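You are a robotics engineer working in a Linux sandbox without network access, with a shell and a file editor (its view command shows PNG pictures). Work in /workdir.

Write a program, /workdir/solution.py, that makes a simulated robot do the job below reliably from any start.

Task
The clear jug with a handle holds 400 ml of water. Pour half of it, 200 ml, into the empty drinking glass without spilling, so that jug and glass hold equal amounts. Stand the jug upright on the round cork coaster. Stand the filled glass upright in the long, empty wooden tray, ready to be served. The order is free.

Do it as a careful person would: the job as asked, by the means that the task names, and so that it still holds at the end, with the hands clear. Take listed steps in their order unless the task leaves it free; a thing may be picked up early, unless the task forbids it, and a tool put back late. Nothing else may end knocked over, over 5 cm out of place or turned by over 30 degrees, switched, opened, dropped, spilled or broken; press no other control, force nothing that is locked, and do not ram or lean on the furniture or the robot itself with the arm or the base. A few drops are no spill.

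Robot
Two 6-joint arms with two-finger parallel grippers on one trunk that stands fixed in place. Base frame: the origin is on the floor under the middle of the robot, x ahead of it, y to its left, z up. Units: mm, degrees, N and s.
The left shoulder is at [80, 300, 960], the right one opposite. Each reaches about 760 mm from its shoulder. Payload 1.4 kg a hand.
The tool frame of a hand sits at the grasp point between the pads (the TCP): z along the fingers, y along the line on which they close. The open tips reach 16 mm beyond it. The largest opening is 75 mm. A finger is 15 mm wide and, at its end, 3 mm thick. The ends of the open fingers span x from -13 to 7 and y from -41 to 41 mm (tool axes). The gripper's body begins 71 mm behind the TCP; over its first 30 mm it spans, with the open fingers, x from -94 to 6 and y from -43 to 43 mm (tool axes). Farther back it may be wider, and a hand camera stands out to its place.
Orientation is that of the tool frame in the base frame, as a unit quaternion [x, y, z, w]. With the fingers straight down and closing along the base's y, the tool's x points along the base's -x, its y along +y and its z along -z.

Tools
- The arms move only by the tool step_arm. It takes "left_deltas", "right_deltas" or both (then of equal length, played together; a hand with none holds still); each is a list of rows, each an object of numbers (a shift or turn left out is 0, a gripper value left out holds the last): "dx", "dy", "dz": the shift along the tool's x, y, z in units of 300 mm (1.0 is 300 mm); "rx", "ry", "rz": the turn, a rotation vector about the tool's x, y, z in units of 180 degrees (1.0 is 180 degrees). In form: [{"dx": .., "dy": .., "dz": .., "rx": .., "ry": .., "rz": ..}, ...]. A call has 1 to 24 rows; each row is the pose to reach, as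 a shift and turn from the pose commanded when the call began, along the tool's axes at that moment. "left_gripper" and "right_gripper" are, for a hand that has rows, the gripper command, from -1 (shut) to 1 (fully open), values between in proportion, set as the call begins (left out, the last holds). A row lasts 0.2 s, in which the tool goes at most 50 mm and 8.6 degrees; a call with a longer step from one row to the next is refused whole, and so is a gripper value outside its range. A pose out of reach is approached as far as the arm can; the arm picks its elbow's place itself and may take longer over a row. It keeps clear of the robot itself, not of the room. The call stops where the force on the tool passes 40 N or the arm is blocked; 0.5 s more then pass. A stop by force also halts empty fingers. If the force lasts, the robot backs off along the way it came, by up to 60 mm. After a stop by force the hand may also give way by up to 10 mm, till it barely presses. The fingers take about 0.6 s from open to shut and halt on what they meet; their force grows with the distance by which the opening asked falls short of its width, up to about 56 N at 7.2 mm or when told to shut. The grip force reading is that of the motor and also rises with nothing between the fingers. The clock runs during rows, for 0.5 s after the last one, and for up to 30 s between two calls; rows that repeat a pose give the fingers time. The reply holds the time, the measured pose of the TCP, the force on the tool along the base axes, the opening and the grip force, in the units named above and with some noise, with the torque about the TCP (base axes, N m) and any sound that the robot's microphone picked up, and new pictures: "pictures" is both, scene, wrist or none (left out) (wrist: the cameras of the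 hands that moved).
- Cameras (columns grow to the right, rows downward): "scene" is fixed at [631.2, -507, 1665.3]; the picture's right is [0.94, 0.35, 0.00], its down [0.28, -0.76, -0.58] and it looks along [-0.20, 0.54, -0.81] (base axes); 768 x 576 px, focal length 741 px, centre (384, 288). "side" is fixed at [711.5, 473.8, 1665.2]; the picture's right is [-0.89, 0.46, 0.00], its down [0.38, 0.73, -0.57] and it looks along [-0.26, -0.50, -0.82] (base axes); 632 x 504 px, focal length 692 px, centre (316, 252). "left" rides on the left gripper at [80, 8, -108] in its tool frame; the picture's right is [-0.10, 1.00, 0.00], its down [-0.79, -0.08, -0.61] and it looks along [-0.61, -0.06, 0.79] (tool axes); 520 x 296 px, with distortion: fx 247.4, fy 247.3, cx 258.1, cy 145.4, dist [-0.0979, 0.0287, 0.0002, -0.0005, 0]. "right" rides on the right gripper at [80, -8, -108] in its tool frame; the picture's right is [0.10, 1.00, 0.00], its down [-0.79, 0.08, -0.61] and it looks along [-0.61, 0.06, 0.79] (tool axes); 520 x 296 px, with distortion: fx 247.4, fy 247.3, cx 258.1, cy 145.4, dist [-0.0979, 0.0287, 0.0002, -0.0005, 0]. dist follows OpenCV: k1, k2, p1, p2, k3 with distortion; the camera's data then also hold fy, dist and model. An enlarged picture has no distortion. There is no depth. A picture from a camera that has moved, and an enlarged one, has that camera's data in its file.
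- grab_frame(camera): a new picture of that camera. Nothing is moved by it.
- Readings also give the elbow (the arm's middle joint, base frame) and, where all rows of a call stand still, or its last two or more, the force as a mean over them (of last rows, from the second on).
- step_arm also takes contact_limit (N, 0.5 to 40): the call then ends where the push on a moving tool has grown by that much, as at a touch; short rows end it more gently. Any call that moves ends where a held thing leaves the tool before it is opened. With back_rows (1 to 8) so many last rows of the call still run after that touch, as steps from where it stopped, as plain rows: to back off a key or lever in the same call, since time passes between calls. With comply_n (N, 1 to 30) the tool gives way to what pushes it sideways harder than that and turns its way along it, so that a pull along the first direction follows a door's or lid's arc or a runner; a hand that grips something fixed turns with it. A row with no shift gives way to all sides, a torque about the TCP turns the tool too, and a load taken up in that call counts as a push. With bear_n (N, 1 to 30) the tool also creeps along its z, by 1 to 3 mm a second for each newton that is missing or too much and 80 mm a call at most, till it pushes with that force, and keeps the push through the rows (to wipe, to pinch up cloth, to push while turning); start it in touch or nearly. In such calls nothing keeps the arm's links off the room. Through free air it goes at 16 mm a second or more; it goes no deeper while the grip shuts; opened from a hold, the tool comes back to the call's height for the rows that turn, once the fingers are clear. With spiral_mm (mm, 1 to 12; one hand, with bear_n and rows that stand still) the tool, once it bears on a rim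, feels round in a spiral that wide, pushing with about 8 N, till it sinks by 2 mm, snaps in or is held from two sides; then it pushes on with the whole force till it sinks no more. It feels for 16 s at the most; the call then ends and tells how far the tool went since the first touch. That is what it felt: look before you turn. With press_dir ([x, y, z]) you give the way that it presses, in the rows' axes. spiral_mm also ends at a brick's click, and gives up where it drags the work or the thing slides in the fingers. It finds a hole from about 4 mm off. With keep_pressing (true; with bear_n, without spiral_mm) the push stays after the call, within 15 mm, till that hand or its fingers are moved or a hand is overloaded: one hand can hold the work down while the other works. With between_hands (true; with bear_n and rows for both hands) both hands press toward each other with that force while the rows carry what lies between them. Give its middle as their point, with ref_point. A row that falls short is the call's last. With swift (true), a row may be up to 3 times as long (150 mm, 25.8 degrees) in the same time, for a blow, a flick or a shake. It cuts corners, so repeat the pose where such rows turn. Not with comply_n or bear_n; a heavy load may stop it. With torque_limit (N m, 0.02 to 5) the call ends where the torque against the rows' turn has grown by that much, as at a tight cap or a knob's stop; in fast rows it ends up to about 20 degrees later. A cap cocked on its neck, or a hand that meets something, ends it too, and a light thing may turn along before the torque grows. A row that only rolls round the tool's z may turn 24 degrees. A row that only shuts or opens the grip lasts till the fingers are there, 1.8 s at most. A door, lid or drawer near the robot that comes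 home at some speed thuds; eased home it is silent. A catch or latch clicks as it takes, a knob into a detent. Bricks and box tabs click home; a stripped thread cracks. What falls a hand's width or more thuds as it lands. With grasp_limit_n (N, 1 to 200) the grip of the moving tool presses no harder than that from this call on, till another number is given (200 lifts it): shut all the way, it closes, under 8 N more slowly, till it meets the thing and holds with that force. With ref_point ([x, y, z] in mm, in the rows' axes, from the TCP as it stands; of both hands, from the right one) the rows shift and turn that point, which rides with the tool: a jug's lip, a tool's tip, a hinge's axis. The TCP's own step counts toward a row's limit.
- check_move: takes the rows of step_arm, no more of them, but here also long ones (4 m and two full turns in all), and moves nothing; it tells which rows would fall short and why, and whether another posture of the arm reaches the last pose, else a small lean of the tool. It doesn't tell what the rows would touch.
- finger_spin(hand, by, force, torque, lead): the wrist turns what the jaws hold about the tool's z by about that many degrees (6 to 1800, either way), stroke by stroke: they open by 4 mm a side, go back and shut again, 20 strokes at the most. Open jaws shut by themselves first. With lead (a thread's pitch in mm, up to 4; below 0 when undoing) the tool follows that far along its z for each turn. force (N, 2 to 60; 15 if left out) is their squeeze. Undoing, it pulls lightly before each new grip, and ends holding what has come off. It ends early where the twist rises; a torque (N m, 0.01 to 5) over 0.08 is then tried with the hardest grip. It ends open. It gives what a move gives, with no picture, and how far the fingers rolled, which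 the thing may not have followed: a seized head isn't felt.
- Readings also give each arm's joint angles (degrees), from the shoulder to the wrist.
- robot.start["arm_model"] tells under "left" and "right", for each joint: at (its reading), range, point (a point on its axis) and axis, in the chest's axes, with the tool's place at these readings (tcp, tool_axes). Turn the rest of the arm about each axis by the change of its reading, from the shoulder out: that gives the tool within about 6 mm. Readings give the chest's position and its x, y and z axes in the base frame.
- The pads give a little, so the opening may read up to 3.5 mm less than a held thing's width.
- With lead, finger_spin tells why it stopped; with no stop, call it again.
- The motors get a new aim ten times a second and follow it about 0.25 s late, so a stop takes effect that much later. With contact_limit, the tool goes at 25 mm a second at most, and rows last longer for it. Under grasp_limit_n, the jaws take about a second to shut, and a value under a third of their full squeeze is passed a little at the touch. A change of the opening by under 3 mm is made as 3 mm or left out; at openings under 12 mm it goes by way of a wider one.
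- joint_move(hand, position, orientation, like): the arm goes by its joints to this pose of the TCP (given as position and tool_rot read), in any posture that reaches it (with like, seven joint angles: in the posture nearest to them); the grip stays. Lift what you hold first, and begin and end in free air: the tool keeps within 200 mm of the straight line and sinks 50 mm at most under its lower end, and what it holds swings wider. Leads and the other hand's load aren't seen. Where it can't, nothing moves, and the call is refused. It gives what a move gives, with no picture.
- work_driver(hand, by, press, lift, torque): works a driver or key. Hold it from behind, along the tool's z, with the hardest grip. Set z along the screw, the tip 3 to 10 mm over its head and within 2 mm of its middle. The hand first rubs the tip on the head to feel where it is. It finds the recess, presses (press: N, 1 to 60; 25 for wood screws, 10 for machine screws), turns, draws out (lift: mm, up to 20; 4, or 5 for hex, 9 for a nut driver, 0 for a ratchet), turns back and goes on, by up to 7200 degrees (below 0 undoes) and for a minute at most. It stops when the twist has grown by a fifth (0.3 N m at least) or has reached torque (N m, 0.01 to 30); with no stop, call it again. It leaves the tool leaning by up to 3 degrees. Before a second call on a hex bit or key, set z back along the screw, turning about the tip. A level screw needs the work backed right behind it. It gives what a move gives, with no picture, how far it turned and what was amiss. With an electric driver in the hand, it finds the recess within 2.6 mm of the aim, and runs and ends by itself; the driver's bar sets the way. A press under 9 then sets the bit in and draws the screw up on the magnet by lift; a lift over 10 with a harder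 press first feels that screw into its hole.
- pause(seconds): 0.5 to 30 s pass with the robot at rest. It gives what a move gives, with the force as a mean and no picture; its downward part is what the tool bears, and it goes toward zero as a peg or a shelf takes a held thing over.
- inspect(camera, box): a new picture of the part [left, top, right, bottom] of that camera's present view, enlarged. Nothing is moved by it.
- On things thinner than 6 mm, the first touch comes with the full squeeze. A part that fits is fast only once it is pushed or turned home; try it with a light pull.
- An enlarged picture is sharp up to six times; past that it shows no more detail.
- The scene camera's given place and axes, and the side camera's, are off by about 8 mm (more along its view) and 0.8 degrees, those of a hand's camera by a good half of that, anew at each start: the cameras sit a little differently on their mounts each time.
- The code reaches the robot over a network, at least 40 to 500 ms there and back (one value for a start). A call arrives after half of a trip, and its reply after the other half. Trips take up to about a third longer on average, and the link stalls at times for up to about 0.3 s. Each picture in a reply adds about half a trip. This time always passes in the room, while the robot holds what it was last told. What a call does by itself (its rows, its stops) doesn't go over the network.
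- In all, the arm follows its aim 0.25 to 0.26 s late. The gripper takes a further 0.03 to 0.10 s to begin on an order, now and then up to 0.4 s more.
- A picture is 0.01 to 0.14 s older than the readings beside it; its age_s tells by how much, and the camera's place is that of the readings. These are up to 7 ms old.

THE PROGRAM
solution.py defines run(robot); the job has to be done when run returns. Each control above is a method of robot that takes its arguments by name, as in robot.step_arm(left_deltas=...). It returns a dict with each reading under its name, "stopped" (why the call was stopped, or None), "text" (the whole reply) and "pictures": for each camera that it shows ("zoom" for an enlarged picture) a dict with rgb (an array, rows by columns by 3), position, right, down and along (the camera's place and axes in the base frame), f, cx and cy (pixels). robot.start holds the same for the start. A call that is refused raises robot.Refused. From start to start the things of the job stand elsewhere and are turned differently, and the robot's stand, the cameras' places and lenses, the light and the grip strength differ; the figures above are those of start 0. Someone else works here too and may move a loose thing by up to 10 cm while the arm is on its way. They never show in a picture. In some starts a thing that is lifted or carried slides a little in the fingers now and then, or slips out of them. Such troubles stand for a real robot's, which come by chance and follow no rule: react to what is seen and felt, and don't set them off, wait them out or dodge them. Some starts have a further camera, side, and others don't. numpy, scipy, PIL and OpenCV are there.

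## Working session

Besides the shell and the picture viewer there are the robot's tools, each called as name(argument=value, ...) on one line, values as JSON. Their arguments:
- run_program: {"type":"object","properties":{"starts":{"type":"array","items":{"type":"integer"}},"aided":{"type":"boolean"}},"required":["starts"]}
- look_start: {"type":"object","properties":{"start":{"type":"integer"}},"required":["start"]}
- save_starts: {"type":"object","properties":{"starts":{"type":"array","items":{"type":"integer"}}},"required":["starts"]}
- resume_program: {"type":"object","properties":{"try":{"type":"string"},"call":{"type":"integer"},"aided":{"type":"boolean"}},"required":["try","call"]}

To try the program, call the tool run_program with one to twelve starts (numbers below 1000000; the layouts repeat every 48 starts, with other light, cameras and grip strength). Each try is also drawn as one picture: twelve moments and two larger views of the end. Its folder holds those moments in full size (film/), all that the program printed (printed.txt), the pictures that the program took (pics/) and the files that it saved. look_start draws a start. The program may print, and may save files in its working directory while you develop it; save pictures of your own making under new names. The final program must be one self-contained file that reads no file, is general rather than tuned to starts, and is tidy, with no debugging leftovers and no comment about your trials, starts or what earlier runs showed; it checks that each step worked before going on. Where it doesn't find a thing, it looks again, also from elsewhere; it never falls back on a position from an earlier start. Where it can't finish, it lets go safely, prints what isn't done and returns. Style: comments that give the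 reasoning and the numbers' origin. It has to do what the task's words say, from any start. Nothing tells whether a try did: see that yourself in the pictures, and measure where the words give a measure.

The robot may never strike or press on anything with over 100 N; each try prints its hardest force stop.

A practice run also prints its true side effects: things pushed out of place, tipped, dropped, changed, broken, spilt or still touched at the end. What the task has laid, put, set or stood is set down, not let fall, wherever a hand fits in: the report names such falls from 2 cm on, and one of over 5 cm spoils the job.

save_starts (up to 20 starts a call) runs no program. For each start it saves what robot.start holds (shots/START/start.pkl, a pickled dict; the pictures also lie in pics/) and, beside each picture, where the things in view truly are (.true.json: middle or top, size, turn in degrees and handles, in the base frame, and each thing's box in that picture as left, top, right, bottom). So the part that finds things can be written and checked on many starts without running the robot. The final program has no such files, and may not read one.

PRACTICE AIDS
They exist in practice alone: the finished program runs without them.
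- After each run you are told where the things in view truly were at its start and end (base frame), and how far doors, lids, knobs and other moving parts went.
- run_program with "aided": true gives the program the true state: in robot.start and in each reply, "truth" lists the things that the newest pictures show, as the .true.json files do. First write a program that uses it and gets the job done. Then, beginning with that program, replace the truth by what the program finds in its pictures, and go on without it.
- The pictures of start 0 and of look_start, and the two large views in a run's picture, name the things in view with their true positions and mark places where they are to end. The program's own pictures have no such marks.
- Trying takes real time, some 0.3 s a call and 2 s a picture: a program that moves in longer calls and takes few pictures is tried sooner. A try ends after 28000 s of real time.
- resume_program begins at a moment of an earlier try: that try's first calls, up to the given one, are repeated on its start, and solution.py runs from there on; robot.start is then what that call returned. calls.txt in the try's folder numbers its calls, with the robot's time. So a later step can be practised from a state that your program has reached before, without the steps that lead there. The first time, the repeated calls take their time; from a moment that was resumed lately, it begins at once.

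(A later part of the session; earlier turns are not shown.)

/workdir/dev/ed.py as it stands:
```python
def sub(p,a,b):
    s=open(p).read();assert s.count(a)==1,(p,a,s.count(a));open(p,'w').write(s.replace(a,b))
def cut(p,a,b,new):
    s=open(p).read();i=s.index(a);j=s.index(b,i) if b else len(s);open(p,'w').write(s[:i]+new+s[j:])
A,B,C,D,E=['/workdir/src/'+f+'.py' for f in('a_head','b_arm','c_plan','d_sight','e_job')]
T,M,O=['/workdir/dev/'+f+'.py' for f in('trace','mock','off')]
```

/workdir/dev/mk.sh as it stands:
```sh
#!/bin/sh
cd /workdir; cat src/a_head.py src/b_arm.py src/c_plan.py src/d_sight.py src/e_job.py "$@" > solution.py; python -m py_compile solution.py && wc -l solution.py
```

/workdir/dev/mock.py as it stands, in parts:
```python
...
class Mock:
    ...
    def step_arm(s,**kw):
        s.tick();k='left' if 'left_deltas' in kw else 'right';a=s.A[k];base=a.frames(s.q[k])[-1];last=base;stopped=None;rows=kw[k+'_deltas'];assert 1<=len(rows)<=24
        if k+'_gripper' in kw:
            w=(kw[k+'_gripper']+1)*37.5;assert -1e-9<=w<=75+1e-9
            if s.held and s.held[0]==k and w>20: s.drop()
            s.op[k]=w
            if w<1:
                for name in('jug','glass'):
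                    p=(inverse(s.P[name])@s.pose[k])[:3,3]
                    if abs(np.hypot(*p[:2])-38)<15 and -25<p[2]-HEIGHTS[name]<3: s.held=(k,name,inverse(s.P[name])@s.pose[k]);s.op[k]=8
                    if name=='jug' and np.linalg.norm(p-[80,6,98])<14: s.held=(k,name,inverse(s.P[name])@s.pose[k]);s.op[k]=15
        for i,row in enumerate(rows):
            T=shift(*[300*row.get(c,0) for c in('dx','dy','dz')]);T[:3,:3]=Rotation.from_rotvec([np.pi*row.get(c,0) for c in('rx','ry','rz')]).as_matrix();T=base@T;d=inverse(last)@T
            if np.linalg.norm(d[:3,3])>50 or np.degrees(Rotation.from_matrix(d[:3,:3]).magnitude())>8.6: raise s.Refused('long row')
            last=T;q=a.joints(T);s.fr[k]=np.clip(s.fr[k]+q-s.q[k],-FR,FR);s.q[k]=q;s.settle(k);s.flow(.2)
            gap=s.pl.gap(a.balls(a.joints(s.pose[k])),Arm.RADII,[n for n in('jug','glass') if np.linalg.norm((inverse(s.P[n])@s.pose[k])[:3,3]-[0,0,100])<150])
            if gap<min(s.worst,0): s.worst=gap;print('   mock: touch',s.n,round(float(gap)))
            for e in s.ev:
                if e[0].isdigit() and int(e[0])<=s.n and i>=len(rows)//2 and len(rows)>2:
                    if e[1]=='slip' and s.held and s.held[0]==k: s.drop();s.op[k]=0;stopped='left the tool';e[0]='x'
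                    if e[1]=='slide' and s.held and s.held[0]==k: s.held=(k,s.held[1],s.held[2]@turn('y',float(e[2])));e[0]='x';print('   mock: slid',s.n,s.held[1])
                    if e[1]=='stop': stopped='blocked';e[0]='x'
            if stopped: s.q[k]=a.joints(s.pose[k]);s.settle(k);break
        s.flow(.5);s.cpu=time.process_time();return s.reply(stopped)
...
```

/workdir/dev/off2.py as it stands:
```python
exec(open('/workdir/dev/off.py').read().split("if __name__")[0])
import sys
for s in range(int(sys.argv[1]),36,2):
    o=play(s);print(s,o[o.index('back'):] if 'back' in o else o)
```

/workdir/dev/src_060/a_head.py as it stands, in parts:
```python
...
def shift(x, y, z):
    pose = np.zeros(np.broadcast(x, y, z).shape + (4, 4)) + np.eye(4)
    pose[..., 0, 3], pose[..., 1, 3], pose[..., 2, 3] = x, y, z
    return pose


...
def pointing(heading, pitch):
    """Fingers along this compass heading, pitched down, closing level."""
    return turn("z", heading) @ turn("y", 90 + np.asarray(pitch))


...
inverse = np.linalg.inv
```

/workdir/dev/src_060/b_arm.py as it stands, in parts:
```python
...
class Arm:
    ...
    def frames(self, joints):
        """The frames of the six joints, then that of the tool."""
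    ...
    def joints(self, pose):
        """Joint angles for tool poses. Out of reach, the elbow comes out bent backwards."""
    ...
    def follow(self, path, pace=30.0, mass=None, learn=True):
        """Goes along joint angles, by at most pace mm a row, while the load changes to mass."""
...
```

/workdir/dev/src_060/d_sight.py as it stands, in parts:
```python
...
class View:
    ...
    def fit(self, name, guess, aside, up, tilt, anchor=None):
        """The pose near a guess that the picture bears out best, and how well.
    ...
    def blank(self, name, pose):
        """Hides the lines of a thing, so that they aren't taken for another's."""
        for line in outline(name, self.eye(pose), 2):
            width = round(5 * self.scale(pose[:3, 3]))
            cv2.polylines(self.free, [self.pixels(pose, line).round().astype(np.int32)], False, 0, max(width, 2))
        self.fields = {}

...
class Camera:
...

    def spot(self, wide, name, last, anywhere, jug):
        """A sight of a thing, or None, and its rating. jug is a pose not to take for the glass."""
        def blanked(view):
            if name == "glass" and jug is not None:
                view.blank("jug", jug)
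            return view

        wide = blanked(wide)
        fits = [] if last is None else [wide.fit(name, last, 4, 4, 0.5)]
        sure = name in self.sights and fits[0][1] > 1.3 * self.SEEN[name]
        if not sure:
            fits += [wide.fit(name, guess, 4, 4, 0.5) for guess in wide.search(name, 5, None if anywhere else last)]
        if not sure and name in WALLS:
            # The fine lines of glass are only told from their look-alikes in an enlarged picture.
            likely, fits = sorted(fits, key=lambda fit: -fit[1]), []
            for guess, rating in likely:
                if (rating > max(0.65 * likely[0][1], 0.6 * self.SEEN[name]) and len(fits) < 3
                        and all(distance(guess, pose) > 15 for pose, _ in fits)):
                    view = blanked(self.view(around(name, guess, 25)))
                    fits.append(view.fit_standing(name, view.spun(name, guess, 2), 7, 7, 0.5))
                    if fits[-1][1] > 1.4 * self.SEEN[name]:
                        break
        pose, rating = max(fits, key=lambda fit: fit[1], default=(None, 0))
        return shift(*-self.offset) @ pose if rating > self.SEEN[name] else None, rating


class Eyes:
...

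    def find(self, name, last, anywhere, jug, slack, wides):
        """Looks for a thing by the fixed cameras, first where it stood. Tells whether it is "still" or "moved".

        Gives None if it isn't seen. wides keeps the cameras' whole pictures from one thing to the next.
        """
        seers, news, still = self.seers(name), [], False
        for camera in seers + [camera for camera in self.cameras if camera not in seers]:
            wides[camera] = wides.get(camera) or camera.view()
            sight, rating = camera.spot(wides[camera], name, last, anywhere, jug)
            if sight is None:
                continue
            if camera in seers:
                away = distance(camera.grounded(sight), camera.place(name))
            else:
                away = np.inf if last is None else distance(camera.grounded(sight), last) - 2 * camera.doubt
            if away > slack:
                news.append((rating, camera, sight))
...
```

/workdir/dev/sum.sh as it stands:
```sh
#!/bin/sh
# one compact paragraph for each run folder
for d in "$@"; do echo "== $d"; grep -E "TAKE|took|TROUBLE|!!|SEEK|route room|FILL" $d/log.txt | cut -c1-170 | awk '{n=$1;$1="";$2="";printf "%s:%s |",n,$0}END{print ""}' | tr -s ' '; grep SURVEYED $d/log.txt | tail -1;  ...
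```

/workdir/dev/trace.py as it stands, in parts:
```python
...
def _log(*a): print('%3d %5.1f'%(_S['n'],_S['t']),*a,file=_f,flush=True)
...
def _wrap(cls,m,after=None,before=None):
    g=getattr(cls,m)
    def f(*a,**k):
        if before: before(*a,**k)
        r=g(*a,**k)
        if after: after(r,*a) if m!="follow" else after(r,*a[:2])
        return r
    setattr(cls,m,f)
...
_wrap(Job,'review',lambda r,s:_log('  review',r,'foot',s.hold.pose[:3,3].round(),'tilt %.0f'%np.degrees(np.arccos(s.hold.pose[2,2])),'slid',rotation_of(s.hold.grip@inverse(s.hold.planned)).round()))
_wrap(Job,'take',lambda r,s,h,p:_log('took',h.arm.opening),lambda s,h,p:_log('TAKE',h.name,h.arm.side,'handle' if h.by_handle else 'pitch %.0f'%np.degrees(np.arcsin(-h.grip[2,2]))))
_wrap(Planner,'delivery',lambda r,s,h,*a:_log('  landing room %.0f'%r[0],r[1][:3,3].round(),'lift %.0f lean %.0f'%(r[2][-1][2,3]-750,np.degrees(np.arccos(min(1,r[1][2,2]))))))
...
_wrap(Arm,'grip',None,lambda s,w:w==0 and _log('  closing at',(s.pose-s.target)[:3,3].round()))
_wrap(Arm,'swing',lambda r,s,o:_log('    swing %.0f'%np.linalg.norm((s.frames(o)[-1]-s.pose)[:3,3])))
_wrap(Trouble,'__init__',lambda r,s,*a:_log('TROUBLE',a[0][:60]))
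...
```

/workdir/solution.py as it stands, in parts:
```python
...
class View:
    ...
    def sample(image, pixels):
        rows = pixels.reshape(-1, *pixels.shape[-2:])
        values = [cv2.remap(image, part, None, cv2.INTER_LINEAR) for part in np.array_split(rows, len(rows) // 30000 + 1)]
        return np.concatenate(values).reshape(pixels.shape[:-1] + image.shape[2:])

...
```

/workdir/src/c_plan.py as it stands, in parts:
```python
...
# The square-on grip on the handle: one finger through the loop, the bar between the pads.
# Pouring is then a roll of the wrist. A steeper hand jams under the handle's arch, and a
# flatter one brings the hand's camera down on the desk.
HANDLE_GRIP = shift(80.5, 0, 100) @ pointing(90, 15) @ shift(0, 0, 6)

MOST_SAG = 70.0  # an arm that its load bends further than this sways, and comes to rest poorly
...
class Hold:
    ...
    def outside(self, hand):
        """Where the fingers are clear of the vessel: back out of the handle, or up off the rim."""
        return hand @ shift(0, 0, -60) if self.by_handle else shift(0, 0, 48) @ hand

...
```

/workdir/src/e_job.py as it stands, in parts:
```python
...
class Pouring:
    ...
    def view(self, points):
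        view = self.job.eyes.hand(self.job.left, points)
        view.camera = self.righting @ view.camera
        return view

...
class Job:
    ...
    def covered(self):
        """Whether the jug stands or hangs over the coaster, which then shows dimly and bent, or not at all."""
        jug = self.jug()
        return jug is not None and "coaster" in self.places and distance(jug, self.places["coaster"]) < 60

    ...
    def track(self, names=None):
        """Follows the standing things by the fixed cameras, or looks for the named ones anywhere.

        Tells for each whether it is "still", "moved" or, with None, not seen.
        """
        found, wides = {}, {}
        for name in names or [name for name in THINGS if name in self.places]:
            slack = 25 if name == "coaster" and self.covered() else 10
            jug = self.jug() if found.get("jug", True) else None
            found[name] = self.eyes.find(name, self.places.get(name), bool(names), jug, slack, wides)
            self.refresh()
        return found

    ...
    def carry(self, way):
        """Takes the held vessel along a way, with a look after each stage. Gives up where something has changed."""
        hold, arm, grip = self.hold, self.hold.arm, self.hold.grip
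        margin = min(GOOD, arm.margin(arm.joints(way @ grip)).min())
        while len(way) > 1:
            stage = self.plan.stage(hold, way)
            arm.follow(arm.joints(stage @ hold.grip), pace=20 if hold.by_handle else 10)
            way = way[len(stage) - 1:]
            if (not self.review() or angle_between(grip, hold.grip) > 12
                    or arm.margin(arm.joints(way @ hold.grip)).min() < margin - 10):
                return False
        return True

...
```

View /workdir/view/p.png

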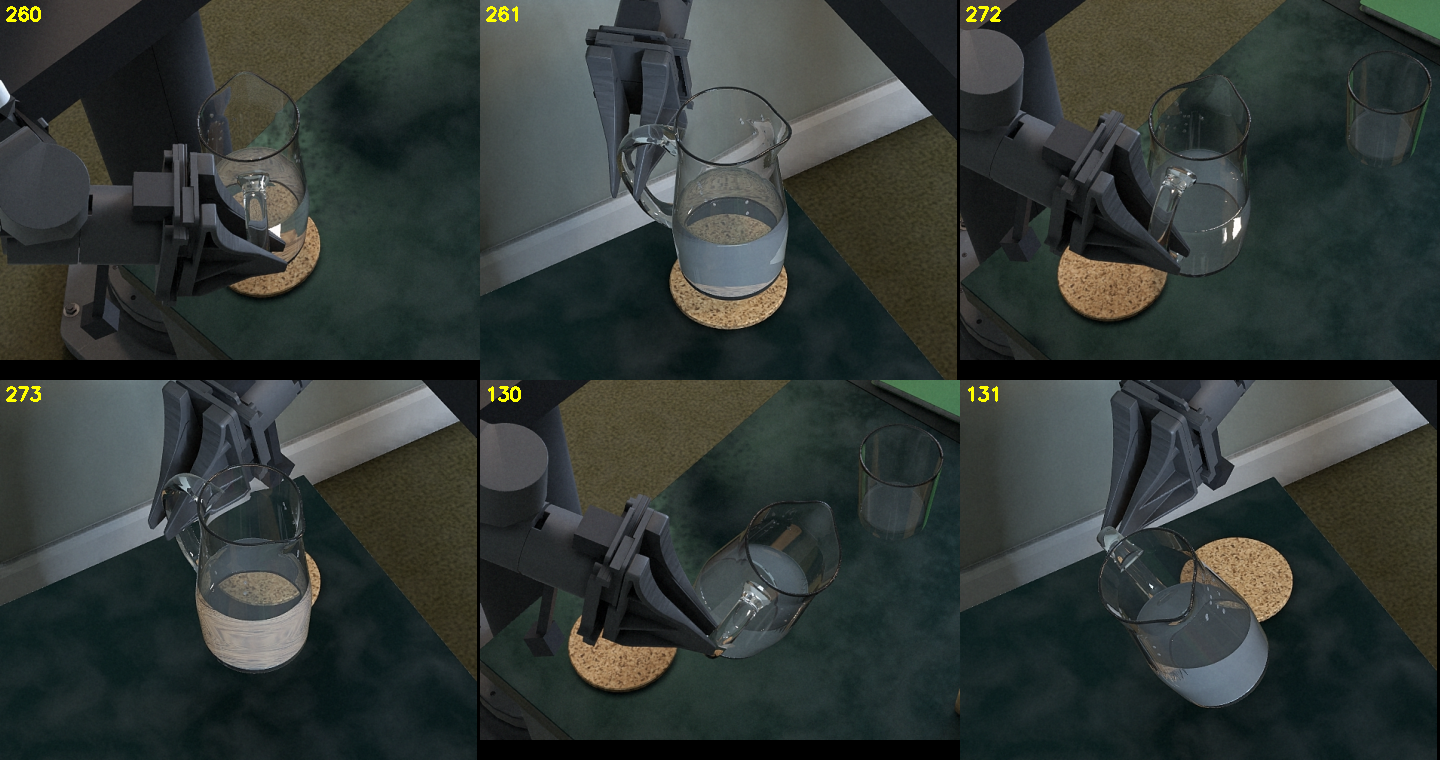

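```bash
cd /workdir; for f in $(grep -l "z,deep,pitch" runs/0*/solution.py); do d=$(dirname $f); echo "== $d"; cut -c1-260 $d/printed.txt; done; f=$(grep -l "z,deep,pitch,rad" runs/0*/solution.py | head -1); sed -n '/^def run/,$p' $f; wc -l $f
```

```text
== runs/017_start19
(96, 10, 14, 0) at d[0 2 2] tilt 0/1 op39.8 | shut d[-2  2  1] tilt 0/1 op15.4 | lift d[-4  2 -2] tilt 1/0 op15.1 | t45 d[-6 -1 -4] tilt 48/45 op14.2 end [11.  1.  0.] 19.0
(88, 10, 14, 0) at d[-1  1  0] tilt 0/0 op40.3 | shut d[-2  0 -3] tilt 1/2 op15.1 | lift d[-2  2 -9] tilt 6/0 op14.4 | t45 d[-4 -1 -6] tilt 49/45 op14.2 end [10.  1.  0.] 6.0
(104, 10, 14, 0) at d[-3  4  0] tilt 0/1 op40.3 | shut d[-4  4  0] tilt 0/1 op14.4 | lift d[-7  7 -3] tilt 1/0 op14.4 | t45 d[-8  4  1] tilt 44/45 op14.2 end [-1.  5.  0.] 6.0
(96, 2, 14, 0) at d[3 0 4] tilt 0/1 op40.1 | shut d[-2 -1 -5] tilt 4/3 op13.2 | lift d[-1  0 -9] tilt 10/0 op13.0 | t45 d[-4 -1 -5] tilt 54/45 op13.0 end [  9. -19.   0.] -15.0
(96, 16, 14, 0) at d[-4  7 -3] tilt 0/1 op39.8 | shut d[-3  5 -5] tilt 1/1 op14.6 | lift d[-4  6 -9] tilt 2/0 op14.4 | t45 d[-7  3 -7] tilt 47/45 op14.2 end [12.  9.  0.] 21.0
Traceback (most recent call last):
  File "solution.py", line 229, in run
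    A.grip(40);A.straight(O@shift(0,-55,10)@g,pace=10);J0=J;J=see(J['centre'])
               ~~~~~~~~~~^^^^^^^^^^^^^^^^^^^^^^^^^^^^^
  File "solution.py", line 180, in straight
    self.follow(self.joints(between(self.target, pose)), **options)
    ~~~~~~~~~~~^^^^^^^^^^^^^^^^^^^^^^^^^^^^^^^^^^^^^^^^^^^^^^^^^^^^
  File "solution.py", line 166, in follow
    self.step([dict(zip(("dx", "dy", "dz", "rx", "ry", "rz"), row)) for row in rows.tolist()])
    ~~~~~~~~~^^^^^^^^^^^^^^^^^^^^^^^^^^^^^^^^^^^^^^^^^^^^^^^^^^^^^^^^^^^^^^^^^^^^^^^^^^^^^^^^^
  File "solution.py", line 177, in step
    raise Stopped(self.reading["stopped"])
<run_path>.Stopped: stopped in row 23 (right hand): the arm was blocked (hand on something outside); the commanded pose is now the measured one
== runs/018_start18
(100, 10, 14, 76, 40) at d[1 6 1] t0/0 y7 op39.8 | shut d[ 1  3 -7] t5/4 y7 op13.6 | lift d[  1   0 -13] t10/0 y9 op13.4 | back d[  1   1 -14] t13/1 y8 op13.0 | down d[ 3  1 -9] t9/4 y9 op12.8 | open d[  7   5 -10] t2/3 y15 op39.6 end [  9. -11.   0.] 13.0
(100, 10, 14, 76, 30) at d[2 4 2] t0/0 y5 op29.7 | shut d[ 0  2 -3] t2/2 y6 op15.0 | lift d[ 0  0 -7] t5/0 y7 op15.0 | back d[-1  0 -7] t6/0 y7 op14.7 | down d[ 1  0 -3] t4/2 y7 op14.7 | open d[ 4  3 -6] t0/2 y10 op29.7 end [ 6. -4.  0.] 9.0
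(100, 6, 14, 78, 32) at d[0 1 2] t0/0 y1 op32.8 | shut d[1 1 0] t2/1 y1 op15.6 | lift d[ 1  0 -4] t4/0 y1 op15.4 | back d[-1  0 -3] t4/1 y1 op15.4 | down d[1 0 0] t3/1 y1 op15.4 | open d[ 3  1 -2] t0/1 y4 op32.1 end [ 6. -3.  0.] 4.0
(104, 8, 18, 78, 32) at d[1 4 1] t0/0 y6 op32.1 | shut d[ 2  4 -1] t2/1 y7 op15.0 | lift d[-1  3 -7] t7/0 y6 op14.3 | back d[ 0  4 -8] t8/1 y5 op13.9 | down d[ 1  4 -4] t6/2 y6 op13.9 | open d[  7   7 -10] t0/2 y16 op31.9 end [18. -3.  0.] 16.0
(108, 8, 14, 78, 32) at d[2 4 1] t0/0 y7 op31.7 | shut d[1 3 2] t1/0 y8 op14.7 | lift d[ 0  3 -1] t2/0 y8 op14.7 | stopped in row 22 (right hand): the arm was blocked; the com end [ 67.  42. -47.] 9.0
== runs/019_start18
(108, 8, 20, 45, 40) at d[0 0 0] t0/0 y0 op40.0 s2 | shut d[-2  3  4] t7/1 y-5 op17.6 s3 | lift d[ 0 -2 -4] t12/0 y-3 op16.9 s62 | t45 d[ 0 -6 -2] t48/45 y-3 op16.9 s58 end [-3. -4.  0.] 16.0
(108, 8, 20, 30, 50) at d[0 0 0] t0/0 y0 op49.9 s4 | shut d[-2  4  3] t4/1 y-4 op17.2 s5 | lift d[ 13  24 -18] t17/2 y-26 op15.4 s49 | t45 d[ 13  21 -17] t59/45 y-46 op15.2 s60 end [ 22. -16.   0.] -36.0
['at d[1 1 0] t0/1 y2 op40.3 s2', 'shut d[-1  0  2] t1/1 y0 op18.0 s2'] stopped in row 3 (right hand): the arm was blocked; the commanded pose is now the measured one
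def run(robot):
    A=Arm(robot,'right')
    def see(c,r=110):
        x=robot.inspect(camera='side',box=boxof(robot.start['pictures']['side'],cube(c,r,r)));return truth(x,'water jug')
    J=truth(robot.start,'water jug')
    A.straight(shift(330,-330,1000)@pointing(0,55));A.grip(40)
    first=True
    for z,deep,pitch,rad,op in((100,10,14,76,40),(100,10,14,76,30),(100,6,14,78,32),(104,8,18,78,32),(108,8,14,78,32),(100,8,22,78,32),(96,12,18,76,32),(112,8,14,78,32)):
        O=standing(J['centre'][0],J['centre'][1],J['yaw'])@shift(-17.5,0,0)
        g=shift(rad,0,z)@pointing(90,pitch)@shift(0,0,deep)
        out=[]
        if A.margin(A.joints(O@shift(0,-55,0)@g))<5: print('reach');return
        def snap(tag):
            E=A.pose@inverse(g);J=see(E[:3]@[0,0,84,1]);d=inverse(E)@[*J['centre'],1]-[17.5,0,84,1]
            out.append('%s d%s t%d/%d y%d op%.1f'%(tag,d[:3].round().astype(int),J['tilt'],np.degrees(np.arccos(E[2,2])).round(),J['yaw']-bearing(E[:3,0]).round(),A.opening));return J
        try:
            A.grip(op)
            if first: swing(A,O@shift(0,-70,100)@g);first=False
            A.straight(O@shift(0,-55,0)@g);A.settle()
            A.straight(O@g,pace=8);A.settle();snap('at')
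            A.grip(0);snap('shut')
            A.load_at=inverse(g)[:3]@[3,0,55,1]
            A.follow(np.array([A.aim]*9),mass=0.75,pace=6,learn=False)
            A.straight(shift(0,0,35)@O@g,pace=5);A.settle();snap('lift')
            A.straight(shift(0,0,70)@O@turn('y',-45)@g,pace=15);A.settle()
            A.straight(shift(0,0,35)@O@g,pace=15);A.settle();snap('back')
            A.straight(O@g,pace=4,learn=False);A.follow(np.array([A.aim]*9),mass=0,pace=6,learn=False);snap('down')
            A.grip(op);snap('open')
        except Stopped as e: out.append(str(e)[:60]);A.mass=0;A.grip(op)
        A.straight(O@shift(0,-55,10)@g,pace=10);J0=J;J=see(J['centre'])
        print((z,deep,pitch,rad,op),' | '.join(out),'end',np.subtract(J['centre'],J0['centre']),J['yaw']-J0['yaw'])
        if J['tilt']>5: return
234 runs/018_start18/solution.py
```

```bash
cd /workdir/dev; python - <<'E'
exec(open('ed.py').read())
sub(C,'''# Pouring is then a roll of the wrist. A steeper hand jams under the handle's arch, and a
# flatter one brings the hand's camera down on the desk.
HANDLE_GRIP = shift(80.5, 0, 100) @ pointing(90, 15) @ shift(0, 0, 6)
''','''# Pouring is then a roll of the wrist. A steeper or deeper hand jams under the handle's arch, a flatter
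# one brings the hand's camera down on the desk, and in a shallower one the bar works its way off the tips.
HANDLE_GRIP = shift(80.5, 0, 97) @ pointing(90, 15) @ shift(0, 0, 13)
''')
sub(C,"return hand @ shift(0, 0, -60) if self.by_handle","return hand @ shift(0, 0, -66) if self.by_handle")
sub(E,"arm.follow(arm.joints(stage @ hold.grip), pace=20 if hold.by_handle else 10)","arm.follow(arm.joints(stage @ hold.grip), pace=10)")
sub(D,'''    def spot(self, wide, name, last, anywhere, jug):
        """A sight of a thing, or None, and its rating. jug is a pose not to take for the glass."""
        def blanked(view):
            if name == "glass" and jug is not None:
                view.blank("jug", jug)
            return view
''','''    def spot(self, wide, name, last, anywhere, others):
        """A sight of a thing, or None, and its rating. others are the poses of things not to take for it."""
        def blanked(view):
            if name == "glass" and others["jug"] is not None:
                view.blank("jug", others["jug"])
            return view
''')
sub(D,'''        pose, rating = max(fits, key=lambda fit: fit[1], default=(None, 0))
''','''        if name == "coaster" and others["tray"] is not None:
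            # A glass in the tray is round and has the colour of wood too. The true coaster lies 25 mm further out.
            fits = [fit for fit in fits if (abs((inverse(others["tray"]) @ fit[0])[:2, 3]) > [150, 90]).any()]
        pose, rating = max(fits, key=lambda fit: fit[1], default=(None, 0))
''')
sub(D,"def find(self, name, last, anywhere, jug, slack, wides):","def find(self, name, last, anywhere, others, slack, wides):")
sub(D,"camera.spot(wides[camera], name, last, anywhere, jug)","camera.spot(wides[camera], name, last, anywhere, others)")
sub(E,'''            slack = 25 if name == "coaster" and self.covered() else 10
            jug = self.jug() if found.get("jug", True) else None
            found[name] = self.eyes.find(name, self.places.get(name), bool(names), jug, slack, wides)
''','''            covered = name == "coaster" and self.covered()  # if it isn't seen then, it is hidden and not gone
            others = {"jug": self.jug() if found.get("jug", True) else None, "tray": self.places.get("tray")}
            found[name] = self.eyes.find(name, self.places.get(name), bool(names) and not covered, others,
                                         25 if covered else 10, wides)
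''')
sub(M,"np.linalg.norm(p-[80,6,98])<14","np.linalg.norm(p-[80,12,94])<14")
sub(T,"_log('took',h.arm.opening)","_log('took',h.arm.opening,h.arm.reading[h.arm.side+'_gripper_force'])")
sub(T,"_log('    swing %.0f'%np.linalg.norm((s.frames(o)[-1]-s.pose)[:3,3]))","_log('    swing %.0f'%np.linalg.norm((s.frames(o)[-1]-s.pose)[:3,3]),'op',s.opening,'f',s.reading[s.side+'_gripper_force'])")
E
cat > abort.py <<'E'

def _stop(*a): raise SystemExit
_wrap(Job,'seek',None,lambda s,n:n=='jug' and _S['n']>60 and _stop())
_run2=run
def run(robot):
    try: _run2(robot)
    except SystemExit: print('aborted')
E
./mk.sh; sed -i 's/range(int(sys.argv\[1\]),36,2)/range(int(sys.argv[1]),48,2)/;s/o\[o.index(.back.):\] if .back. in o else o/o[:o.index("serve")] if "serve" in o else o,flush=True/' off2.py; cat off2.py; (python off2.py 0 > /tmp/o0.txt 2>&1 & python off2.py 1 > /tmp/o1.txt 2>&1; wait); cat /tmp/o0.txt /tmp/o1.txt | sort -n | cut -c1-130
```

```text
1715 solution.py
exec(open('/workdir/dev/off.py').read().split("if __name__")[0])
import sys
for s in range(int(sys.argv[1]),48,2):
    o=play(s);print(s,o[:o.index("serve")] if "serve" in o else o,flush=True)
0 h-497 [p45 r35 lift26 sw-80] h18 pour 87 42 t0 r16 w0.99/1.00 a30 back r18 lift32 sw60 
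1 h12 pour 99 68 t0 r15 w1.00/1.00 a30 back r18 lift32 sw60 
2 h-349 [p45 r33 lift26 sw-70] h18 pour 90 42 t0 r17 w1.00/1.00 a30 back r14 lift32 sw70 
3 h-192 [p45 r26 lift26 sw170] h18 pour 72 42 t0 r15 w0.98/0.99 a40 back r18 lift32 sw80 
4 h-768 [p45 r30 lift26 sw-80] h17 pour 81 42 t0 r15 w0.99/1.00 a30 back r18 lift32 sw60 
5 h-468 [p52 r26 lift26 sw140] h-44 [p45 r24 lift26 sw50] h18 pour 90 42 t0 r17 w1.00/1.00 a30 back r13 lift32 sw70 
6 h-552 [p45 r33 lift26 sw-120] h18 pour 84 42 t0 r16 w1.00/1.00 a30 back r16 lift32 sw50 
7 h-376 [p45 r15 lift26 sw160] h18 pour 102 42 t0 r17 w0.99/1.00 a20 back r18 lift42 sw50 
8 h-201 [p45 r26 lift26 sw140] h18 pour 99 42 t0 r17 w0.99/1.00 a-14 back r14 lift32 sw50 
9 h12 pour 108 42 t0 r18 w0.99/1.00 a-14 back r18 lift42 sw40 
10 h-678 [p52 r31 lift26 sw-110] h18 pour 99 42 t0 r16 w1.00/1.00 a30 back r18 lift32 sw-30 
11 h-168 [p52 r28 lift26 sw-60] h18 pour 84 42 t0 r16 w0.99/1.00 a30 back r17 lift32 sw50 
12 h-82 [p45 r24 lift26 sw-30] h18 pour 183 42 t0 r11 w1.00/1.00 a-24 back r14 lift32 sw-50 
13 h-570 [p45 r31 lift26 sw120] h18 pour 90 42 t0 r16 w1.00/1.00 a30 back r18 lift32 sw-20 
14 h-1 [p52 r26 lift26 sw40] h18 pour 84 42 t0 r12 w0.99/1.00 a30 back r18 lift32 sw50 
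15 h-69 [p52 r23 lift26 sw-20] h18 pour 96 42 t0 r16 w1.00/1.00 a30 back r18 lift32 sw-20 
16 h-335 [p45 r28 lift26 sw-60] h18 pour 87 42 t0 r13 w0.99/1.00 a30 back r18 lift32 sw70 
17 h-645 [p45 r18 lift26 sw-110] h18 pour 87 42 t0 r16 w0.99/1.00 a30 back r18 lift32 sw60 
18 h5 [p52 r27 lift26 sw70] h18 pour 87 42 t0 r16 w0.99/1.00 a30 back r16 lift32 sw90 
19 h12 pour 102 42 t0 r17 w1.00/1.00 a20 back r14 lift32 sw50 
20 h5 [p45 r31 lift26 sw30] h18 pour 108 42 t0 r18 w0.99/1.00 a-14 back r18 lift42 sw30 
21 h12 pour 84 42 t0 r15 w0.99/1.00 a30 back r17 lift32 sw80 
22 h-388 [p35 r19 lift26 sw150] h15 pour 102 42 t0 r17 w0.99/1.00 a-14 back r12 lift32 sw30 
23 h-48 [p52 r24 lift26 sw110] h18 pour 96 42 t0 r13 w1.00/1.00 a30 back r12 lift32 sw50 
24 h-31 [p52 r22 lift26 sw130] h18 pour 90 42 t0 r16 w1.00/1.00 a30 back r14 lift32 sw50 
25 h-615 [p52 r17 lift26 sw-130] h18 pour 81 42 t0 r15 w0.99/1.00 a30 back r18 lift32 sw50 
26 h-490 [p45 r20 lift26 sw-150] h17 pour 93 42 t0 r17 w1.00/1.00 a30 back r15 lift32 sw50 
27 h-51 [p45 r29 lift26 sw150] h18 pour 96 42 t0 r16 w1.00/1.00 a30 back r15 lift32 sw70 
28 h-54 [p60 r26 lift26 sw130] h18 pour 75 42 t0 r15 w0.99/0.99 a40 back r18 lift32 sw70 
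29 h-143 [p45 r29 lift26 sw150] h18 pour 93 42 t0 r15 w1.00/1.00 a30 back r17 lift32 sw70 
30 h12 pour 87 68 t0 r16 w0.99/1.00 a30 back r16 lift32 sw70 
31 h11 pour 78 42 t0 r15 w0.99/1.00 a30 back r16 lift32 sw60 
32 h12 pour 96 42 t0 r18 w0.99/1.00 a30 back r11 lift32 sw60 
33 h12 pour 93 42 t0 r16 w0.99/1.00 a30 back r18 lift32 sw70 
34 h-310 [p52 r30 lift26 sw-40] h18 pour 84 42 t0 r17 w0.99/1.00 a30 back r16 lift32 sw-30 
35 h1 [p45 r35 lift26 sw10] h18 pour 99 42 t0 r16 w1.00/1.00 a30 back r18 lift32 sw50 
36 h-608 [p45 r18 lift26 sw-30] h13 pour 81 42 t0 r11 w0.99/1.00 a30 back r18 lift32 sw-10 
37 h-566 [p45 r23 lift26 sw-140] h16 pour 93 42 t0 r18 w0.99/1.00 a30 back r17 lift42 sw60 
38 h6 [p52 r24 lift26 sw70] h18 pour 99 42 t0 r17 w0.99/1.00 a30 back r16 lift32 sw60 
39 h-606 [p45 r31 lift26 sw-130] h18 pour 87 42 t0 r15 w1.00/1.00 a30 back r18 lift32 sw50 
40 h-363 [p45 r36 lift26 sw-110] h18 pour 99 42 t0 r15 w1.00/1.00 a30 back r16 lift32 sw60 
41 h12 pour 105 42 t0 r17 w0.99/1.00 a-14 back r13 lift32 sw40 
42 h4 [p52 r24 lift26 sw80] h18 pour 84 42 t0 r17 w0.99/1.00 a30 back r18 lift32 sw70 
43 h-379 [p45 r34 lift26 sw-130] h18 pour 111 42 t0 r16 w0.99/1.00 a-4 back r14 lift32 sw50 
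44 h-573 [p45 r27 lift26 sw-120] h18 pour 108 42 t0 r15 w0.99/1.00 a-14 back r14 lift32 sw60 
45 h-429 [p45 r35 lift26 sw-110] h18 pour 81 42 t0 r16 w1.00/1.00 a30 back r17 lift32 sw80 
46 h-7 [p52 r22 lift26 sw60] h18 pour 90 42 t0 r14 w1.00/1.00 a30 back r18 lift32 sw50 
47 h-167 [p60 r38 lift26 sw-40] h18 pour 96 42 t0 r15 w1.00/1.00 a30 back r18 lift32 sw40 
```

```bash
cd /workdir/dev; python - <<'E'
exec(open('ed.py').read())
sub(C,"shift(80.5, 0, 97) @ pointing(90, 15) @ shift(0, 0, 13)","shift(80.5, 0, 99) @ pointing(90, 15) @ shift(0, 0, 13)")
E
cd ..; dev/mk.sh dev/trace.py dev/abort.py
```

```text
1797 solution.py
```

run_program(starts=[39], aided=true)

```text
start 39: the program ran to its end; ended at 589 s after 452 calls; force stops 0; side effects: none; picture: runs/065_start39/film.png
truly, at the start (base frame, mm): water jug middle [566.0, -125.0, 834.0], turned 103.0 degrees; tumbler middle [500.0, 128.0, 796.0], turned 117.0 degrees; coaster top [397.0, -154.0, 756.0], turned 70.0 degrees; string tray top [748.0, 99.0, 754.0], turned 82.0 degrees; practice notebook middle [470.0, 350.0, 758.0], turned -84.0 degrees; coaster middle [397.0, -154.0, 753.0], turned 70.0 degrees; pencil middle [440.0, 465.0, 756.0], turned 7.0 degrees; computer mouse middle [730.0, 295.0, 771.0], turned -80.0 degrees; mahogany ukulele middle [477.0, 770.0, 789.0], turned -26.0 degrees; desk lamp arm middle [677.0, 355.0, 1181.0], turned to 0.1 degrees (shut -25.0, open 30.0); string tray middle [748.0, 99.0, 770.0], turned 82.0 degrees; desk pad middle [594.0, 654.0, 751.0], turned -90.0 degrees
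truly, at the end (base frame, mm): water jug middle [423.0, -153.0, 840.0], turned -2.0 degrees; tumbler middle [738.0, 64.0, 800.0], turned 113.0 degrees; coaster top [398.0, -153.0, 756.0], turned 72.0 degrees; string tray top [748.0, 99.0, 754.0], turned 82.0 degrees; pencil middle [440.0, 465.0, 756.0], turned 7.0 degrees; mahogany ukulele middle [477.0, 770.0, 789.0], turned -26.0 degrees; practice notebook middle [470.0, 350.0, 758.0], turned -84.0 degrees; mahogany ukulele g string middle [466.0, 784.0, 818.0], slid to 0.0 (shut 0.0, open 3.0); mahogany ukulele c string middle [476.0, 779.0, 818.0], slid to 0.0 (shut 0.0, open 3.0); mahogany ukulele e string middle [486.0, 774.0, 818.0], slid to 0.0 (shut 0.0, open 3.0); mahogany ukulele a string middle [496.0, 769.0, 818.0], slid to 0.0 (shut 0.0, open 3.0); felt pick middle [351.0, 871.0, 754.0], turned -90.0 degrees; desk pad middle [594.0, 654.0, 751.0], turned -90.0 degrees
truly, parts that move: desk lamp arm turns from -25 (shut) to 30 (open) degrees: 0.1 at the start, 0.1 to 0.1 on the way, 0.1 at the end; mahogany ukulele g string slides from 0 (shut) to 3 (open) mm: 0 at the start, 0 to 0 on the way, 0 at the end; mahogany ukulele c string slides from 0 (shut) to 3 (open) mm: 0 at the start, 0 to 0 on the way, 0 at the end; mahogany ukulele e string slides from 0 (shut) to 3 (open) mm: 0 at the start, 0 to 0 on the way, 0 at the end; mahogany ukulele a string slides from 0 (shut) to 3 (open) mm: 0 at the start, 0 to 0 on the way, 0 at the end; desk lamp button slides from 0 (shut) to 3 (open) mm: -0 at the start, -0 to -0 on the way, -0 at the end
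Done: the glass holds 204 ml.
```

```bash
cd /workdir; dev/mk.sh; d=$(ls -d runs/* | tail -1); echo $d; dev/sum.sh $d; n=$(grep "TAKE jug right handle" $d/log.txt | head -1 | awk '{print $1}'); awk -v a=$n '$1>=a' $d/log.txt | grep -E "review|swing|TROUBLE|STOP|WITHDRAW|SURVEYED|took|locate jug|closing" | cut -c1-120 | head -90
```

```text
1715 solution.py
runs/065_start39
== runs/065_start39
23: TAKE jug right pitch 52 |40: took 6.1 52.7 |100: TAKE jug right handle |115: took 15.4 52.4 |168: FILL 84 |317: TAKE jug right pitch 45 |330: took 7.0 53.1 |366: TAKE glass left pitch 23 |383: took 6.7 53.1 |446: route room 6 |
452 583.9 SURVEYED off goal 10 0 fills [385. 417.] poured 204
104 151.2   locate jug 0.36 [1 1 4] err [0 1 5] tilt 0/0 yaw 5
107 154.9   locate jug 0.36 [ 1 -1 -3] err [ 1 -1  1] tilt 0/0 yaw 1
112 163.3   closing at [-0. -1. -1.]
115 168.8 took 15.4 52.4
121 170.2   review True foot [ 403. -154.  774.] tilt 2 slid [ 2.  1. -5.]
123 180.6     swing 57 op 12.5 f 52.2
124 181.7     swing 63 op 12.5 f 53.0
125 182.8     swing 69 op 12.5 f 52.9
126 183.8     swing 74 op 12.5 f 53.0
127 184.8     swing 76 op 12.5 f 53.2
129 187.4     swing 77 op 12.5 f 53.1
135 189.1   review True foot [439. -98. 773.] tilt 16 slid [15.  8. -5.]
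136 195.0     swing 78 op 12.5 f 52.6
137 196.0     swing 67 op 12.5 f 53.2
138 197.3     swing 74 op 12.5 f 53.2
139 198.3     swing 75 op 12.5 f 52.9
140 199.4     swing 80 op 12.5 f 53.4
141 200.5     swing 77 op 12.5 f 53.1
143 203.1     swing 72 op 12.5 f 53.0
144 204.2     swing 75 op 12.5 f 53.0
145 205.2     swing 71 op 12.5 f 53.0
146 206.3     swing 63 op 12.5 f 53.7
147 207.3     swing 54 op 12.5 f 52.9
148 208.3     swing 55 op 12.5 f 53.8
150 210.9     swing 55 op 12.5 f 52.6
159 212.6   review True foot [461. -27. 814.] tilt 27 slid [15.  9. -3.]
249 310.8     swing 45 op 12.2 f 51.9
258 312.4   review True foot [454. -22. 813.] tilt 27 slid [20. 10. -1.]
259 320.1     swing 51 op 12.2 f 53.1
260 321.1     swing 54 op 12.2 f 52.8
261 322.3     swing 59 op 12.2 f 53.1
262 323.4     swing 57 op 12.2 f 53.0
264 326.1     swing 56 op 12.2 f 53.1
265 327.2     swing 66 op 12.2 f 52.4
266 328.3     swing 60 op 12.2 f 52.7
267 329.3     swing 58 op 12.2 f 53.3
269 332.0     swing 60 op 12.2 f 53.3
274 333.6   review True foot [ 494. -109.  784.] tilt 15 slid [19. 10. -2.]
275 337.4     swing 64 op 12.2 f 52.6
276 338.5     swing 59 op 12.2 f 52.9
277 339.6     swing 48 op 12.2 f 52.6
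278 340.6     swing 46 op 12.2 f 53.2
285 347.2   review True foot [ 394. -142.  798.] tilt 14 slid [18.  9. -2.]
291 353.3   review True foot [ 394. -151.  794.] tilt 15 slid [18.  9. -3.]
298 368.1 WITHDRAW above aim 2 [ 397. -150.  760.]
311 381.6 SURVEYED off goal 16 226 fills [385. 417.] poured 204
314 398.3   locate jug 0.55 [2 2 3] err [-1  4  3] tilt 0/0 yaw 2
321 412.3   locate jug 0.33 [ 5 -1 -1] err [3 3 0] tilt 0/0 yaw 2
327 421.0   closing at [ 0.  1. -0.]
330 427.0 took 7.0 53.1
335 428.4   review True foot [ 404. -157.  770.] tilt 3 slid [2. 0. 3.]
336 432.8     swing 51 op 7.0 f 52.9
337 433.9     swing 42 op 7.0 f 52.6
343 436.9   review True foot [ 396. -151.  774.] tilt 0 slid [2. 0. 2.]
349 450.9 WITHDRAW above aim 2 [ 398. -151.  750.]
362 462.7 SURVEYED off goal 10 226 fills [385. 417.] poured 204
377 495.8   closing at [-0.  1. -1.]
380 500.0     swing 19 op 9.6 f 53.0
381 501.0     swing 43 op 7.0 f 53.1
382 502.0     swing 51 op 6.7 f 53.0
383 503.6 took 6.7 53.1
384 504.6     swing 52 op 6.7 f 52.8
389 506.2   review True foot [491. 115. 758.] tilt 8 slid [ 7. -1.  0.]
390 510.4     swing 38 op 6.7 f 52.8
391 511.5     swing 42 op 6.7 f 53.0
392 512.6     swing 44 op 6.7 f 52.5
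393 513.7     swing 47 op 6.7 f 53.5
395 516.3     swing 47 op 6.7 f 53.3
400 517.9   review True foot [597. 108. 761.] tilt 2 slid [3. 1. 0.]
401 522.0     swing 66 op 6.7 f 52.9
402 523.1     swing 39 op 6.7 f 52.9
403 524.2     swing 72 op 6.7 f 52.6
404 525.3     swing 41 op 6.7 f 53.0
405 526.5     swing 52 op 6.7 f 53.2
407 529.0     swing 52 op 6.7 f 52.8
412 530.7   review True foot [689.  99. 807.] tilt 1 slid [1. 3. 0.]
413 534.9     swing 50 op 6.7 f 53.3
414 536.1     swing 51 op 6.7 f 53.0
415 537.3     swing 58 op 6.7 f 52.7
417 539.9     swing 52 op 6.7 f 52.9
422 541.5   review True foot [745.  86. 810.] tilt 3 slid [3. 1. 0.]
423 546.8     swing 76 op 6.7 f 53.1
424 547.8     swing 76 op 6.7 f 52.0
425 548.9     swing 69 op 6.7 f 53.0
426 549.9     swing 55 op 6.7 f 53.4
428 552.5     swing 55 op 6.7 f 53.3
433 554.1   review True foot [746.  54. 810.] tilt 3 slid [4. 2. 0.]
434 558.7     swing 52 op 6.7 f 53.1
435 559.7     swing 49 op 6.7 f 52.9
436 560.7     swing 54 op 6.7 f 53.2
```

```bash
cd /workdir; dev/mk.sh; cp solution.py dev/final_066.py; cp -r src dev/src_066; grep -c "_log\|_wrap" solution.py; python - <<'E'
import random,os
used={int(d.split('start')[1]) for d in os.listdir('runs')}|{int(d) for d in os.listdir('shots') if d.isdigit()}
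r=random.SystemRandom();lay=r.sample(range(48),24);s=[l+48*r.randrange(100,20000) for l in lay];assert not used&set(s);print(s[:12],lay[:12]);print(s[12:],lay[12:])
E
```

```text
1715 solution.py
0
[191864, 254458, 735285, 97129, 654593, 543134, 644294, 25336, 900700, 538741, 896645, 462675] [8, 10, 21, 25, 17, 14, 38, 40, 28, 37, 5, 3]
[585419, 623481, 266982, 143747, 542415, 708595, 215784, 741791, 864637, 445760, 291620, 527794] [11, 9, 6, 35, 15, 19, 24, 47, 13, 32, 20, 34]
```

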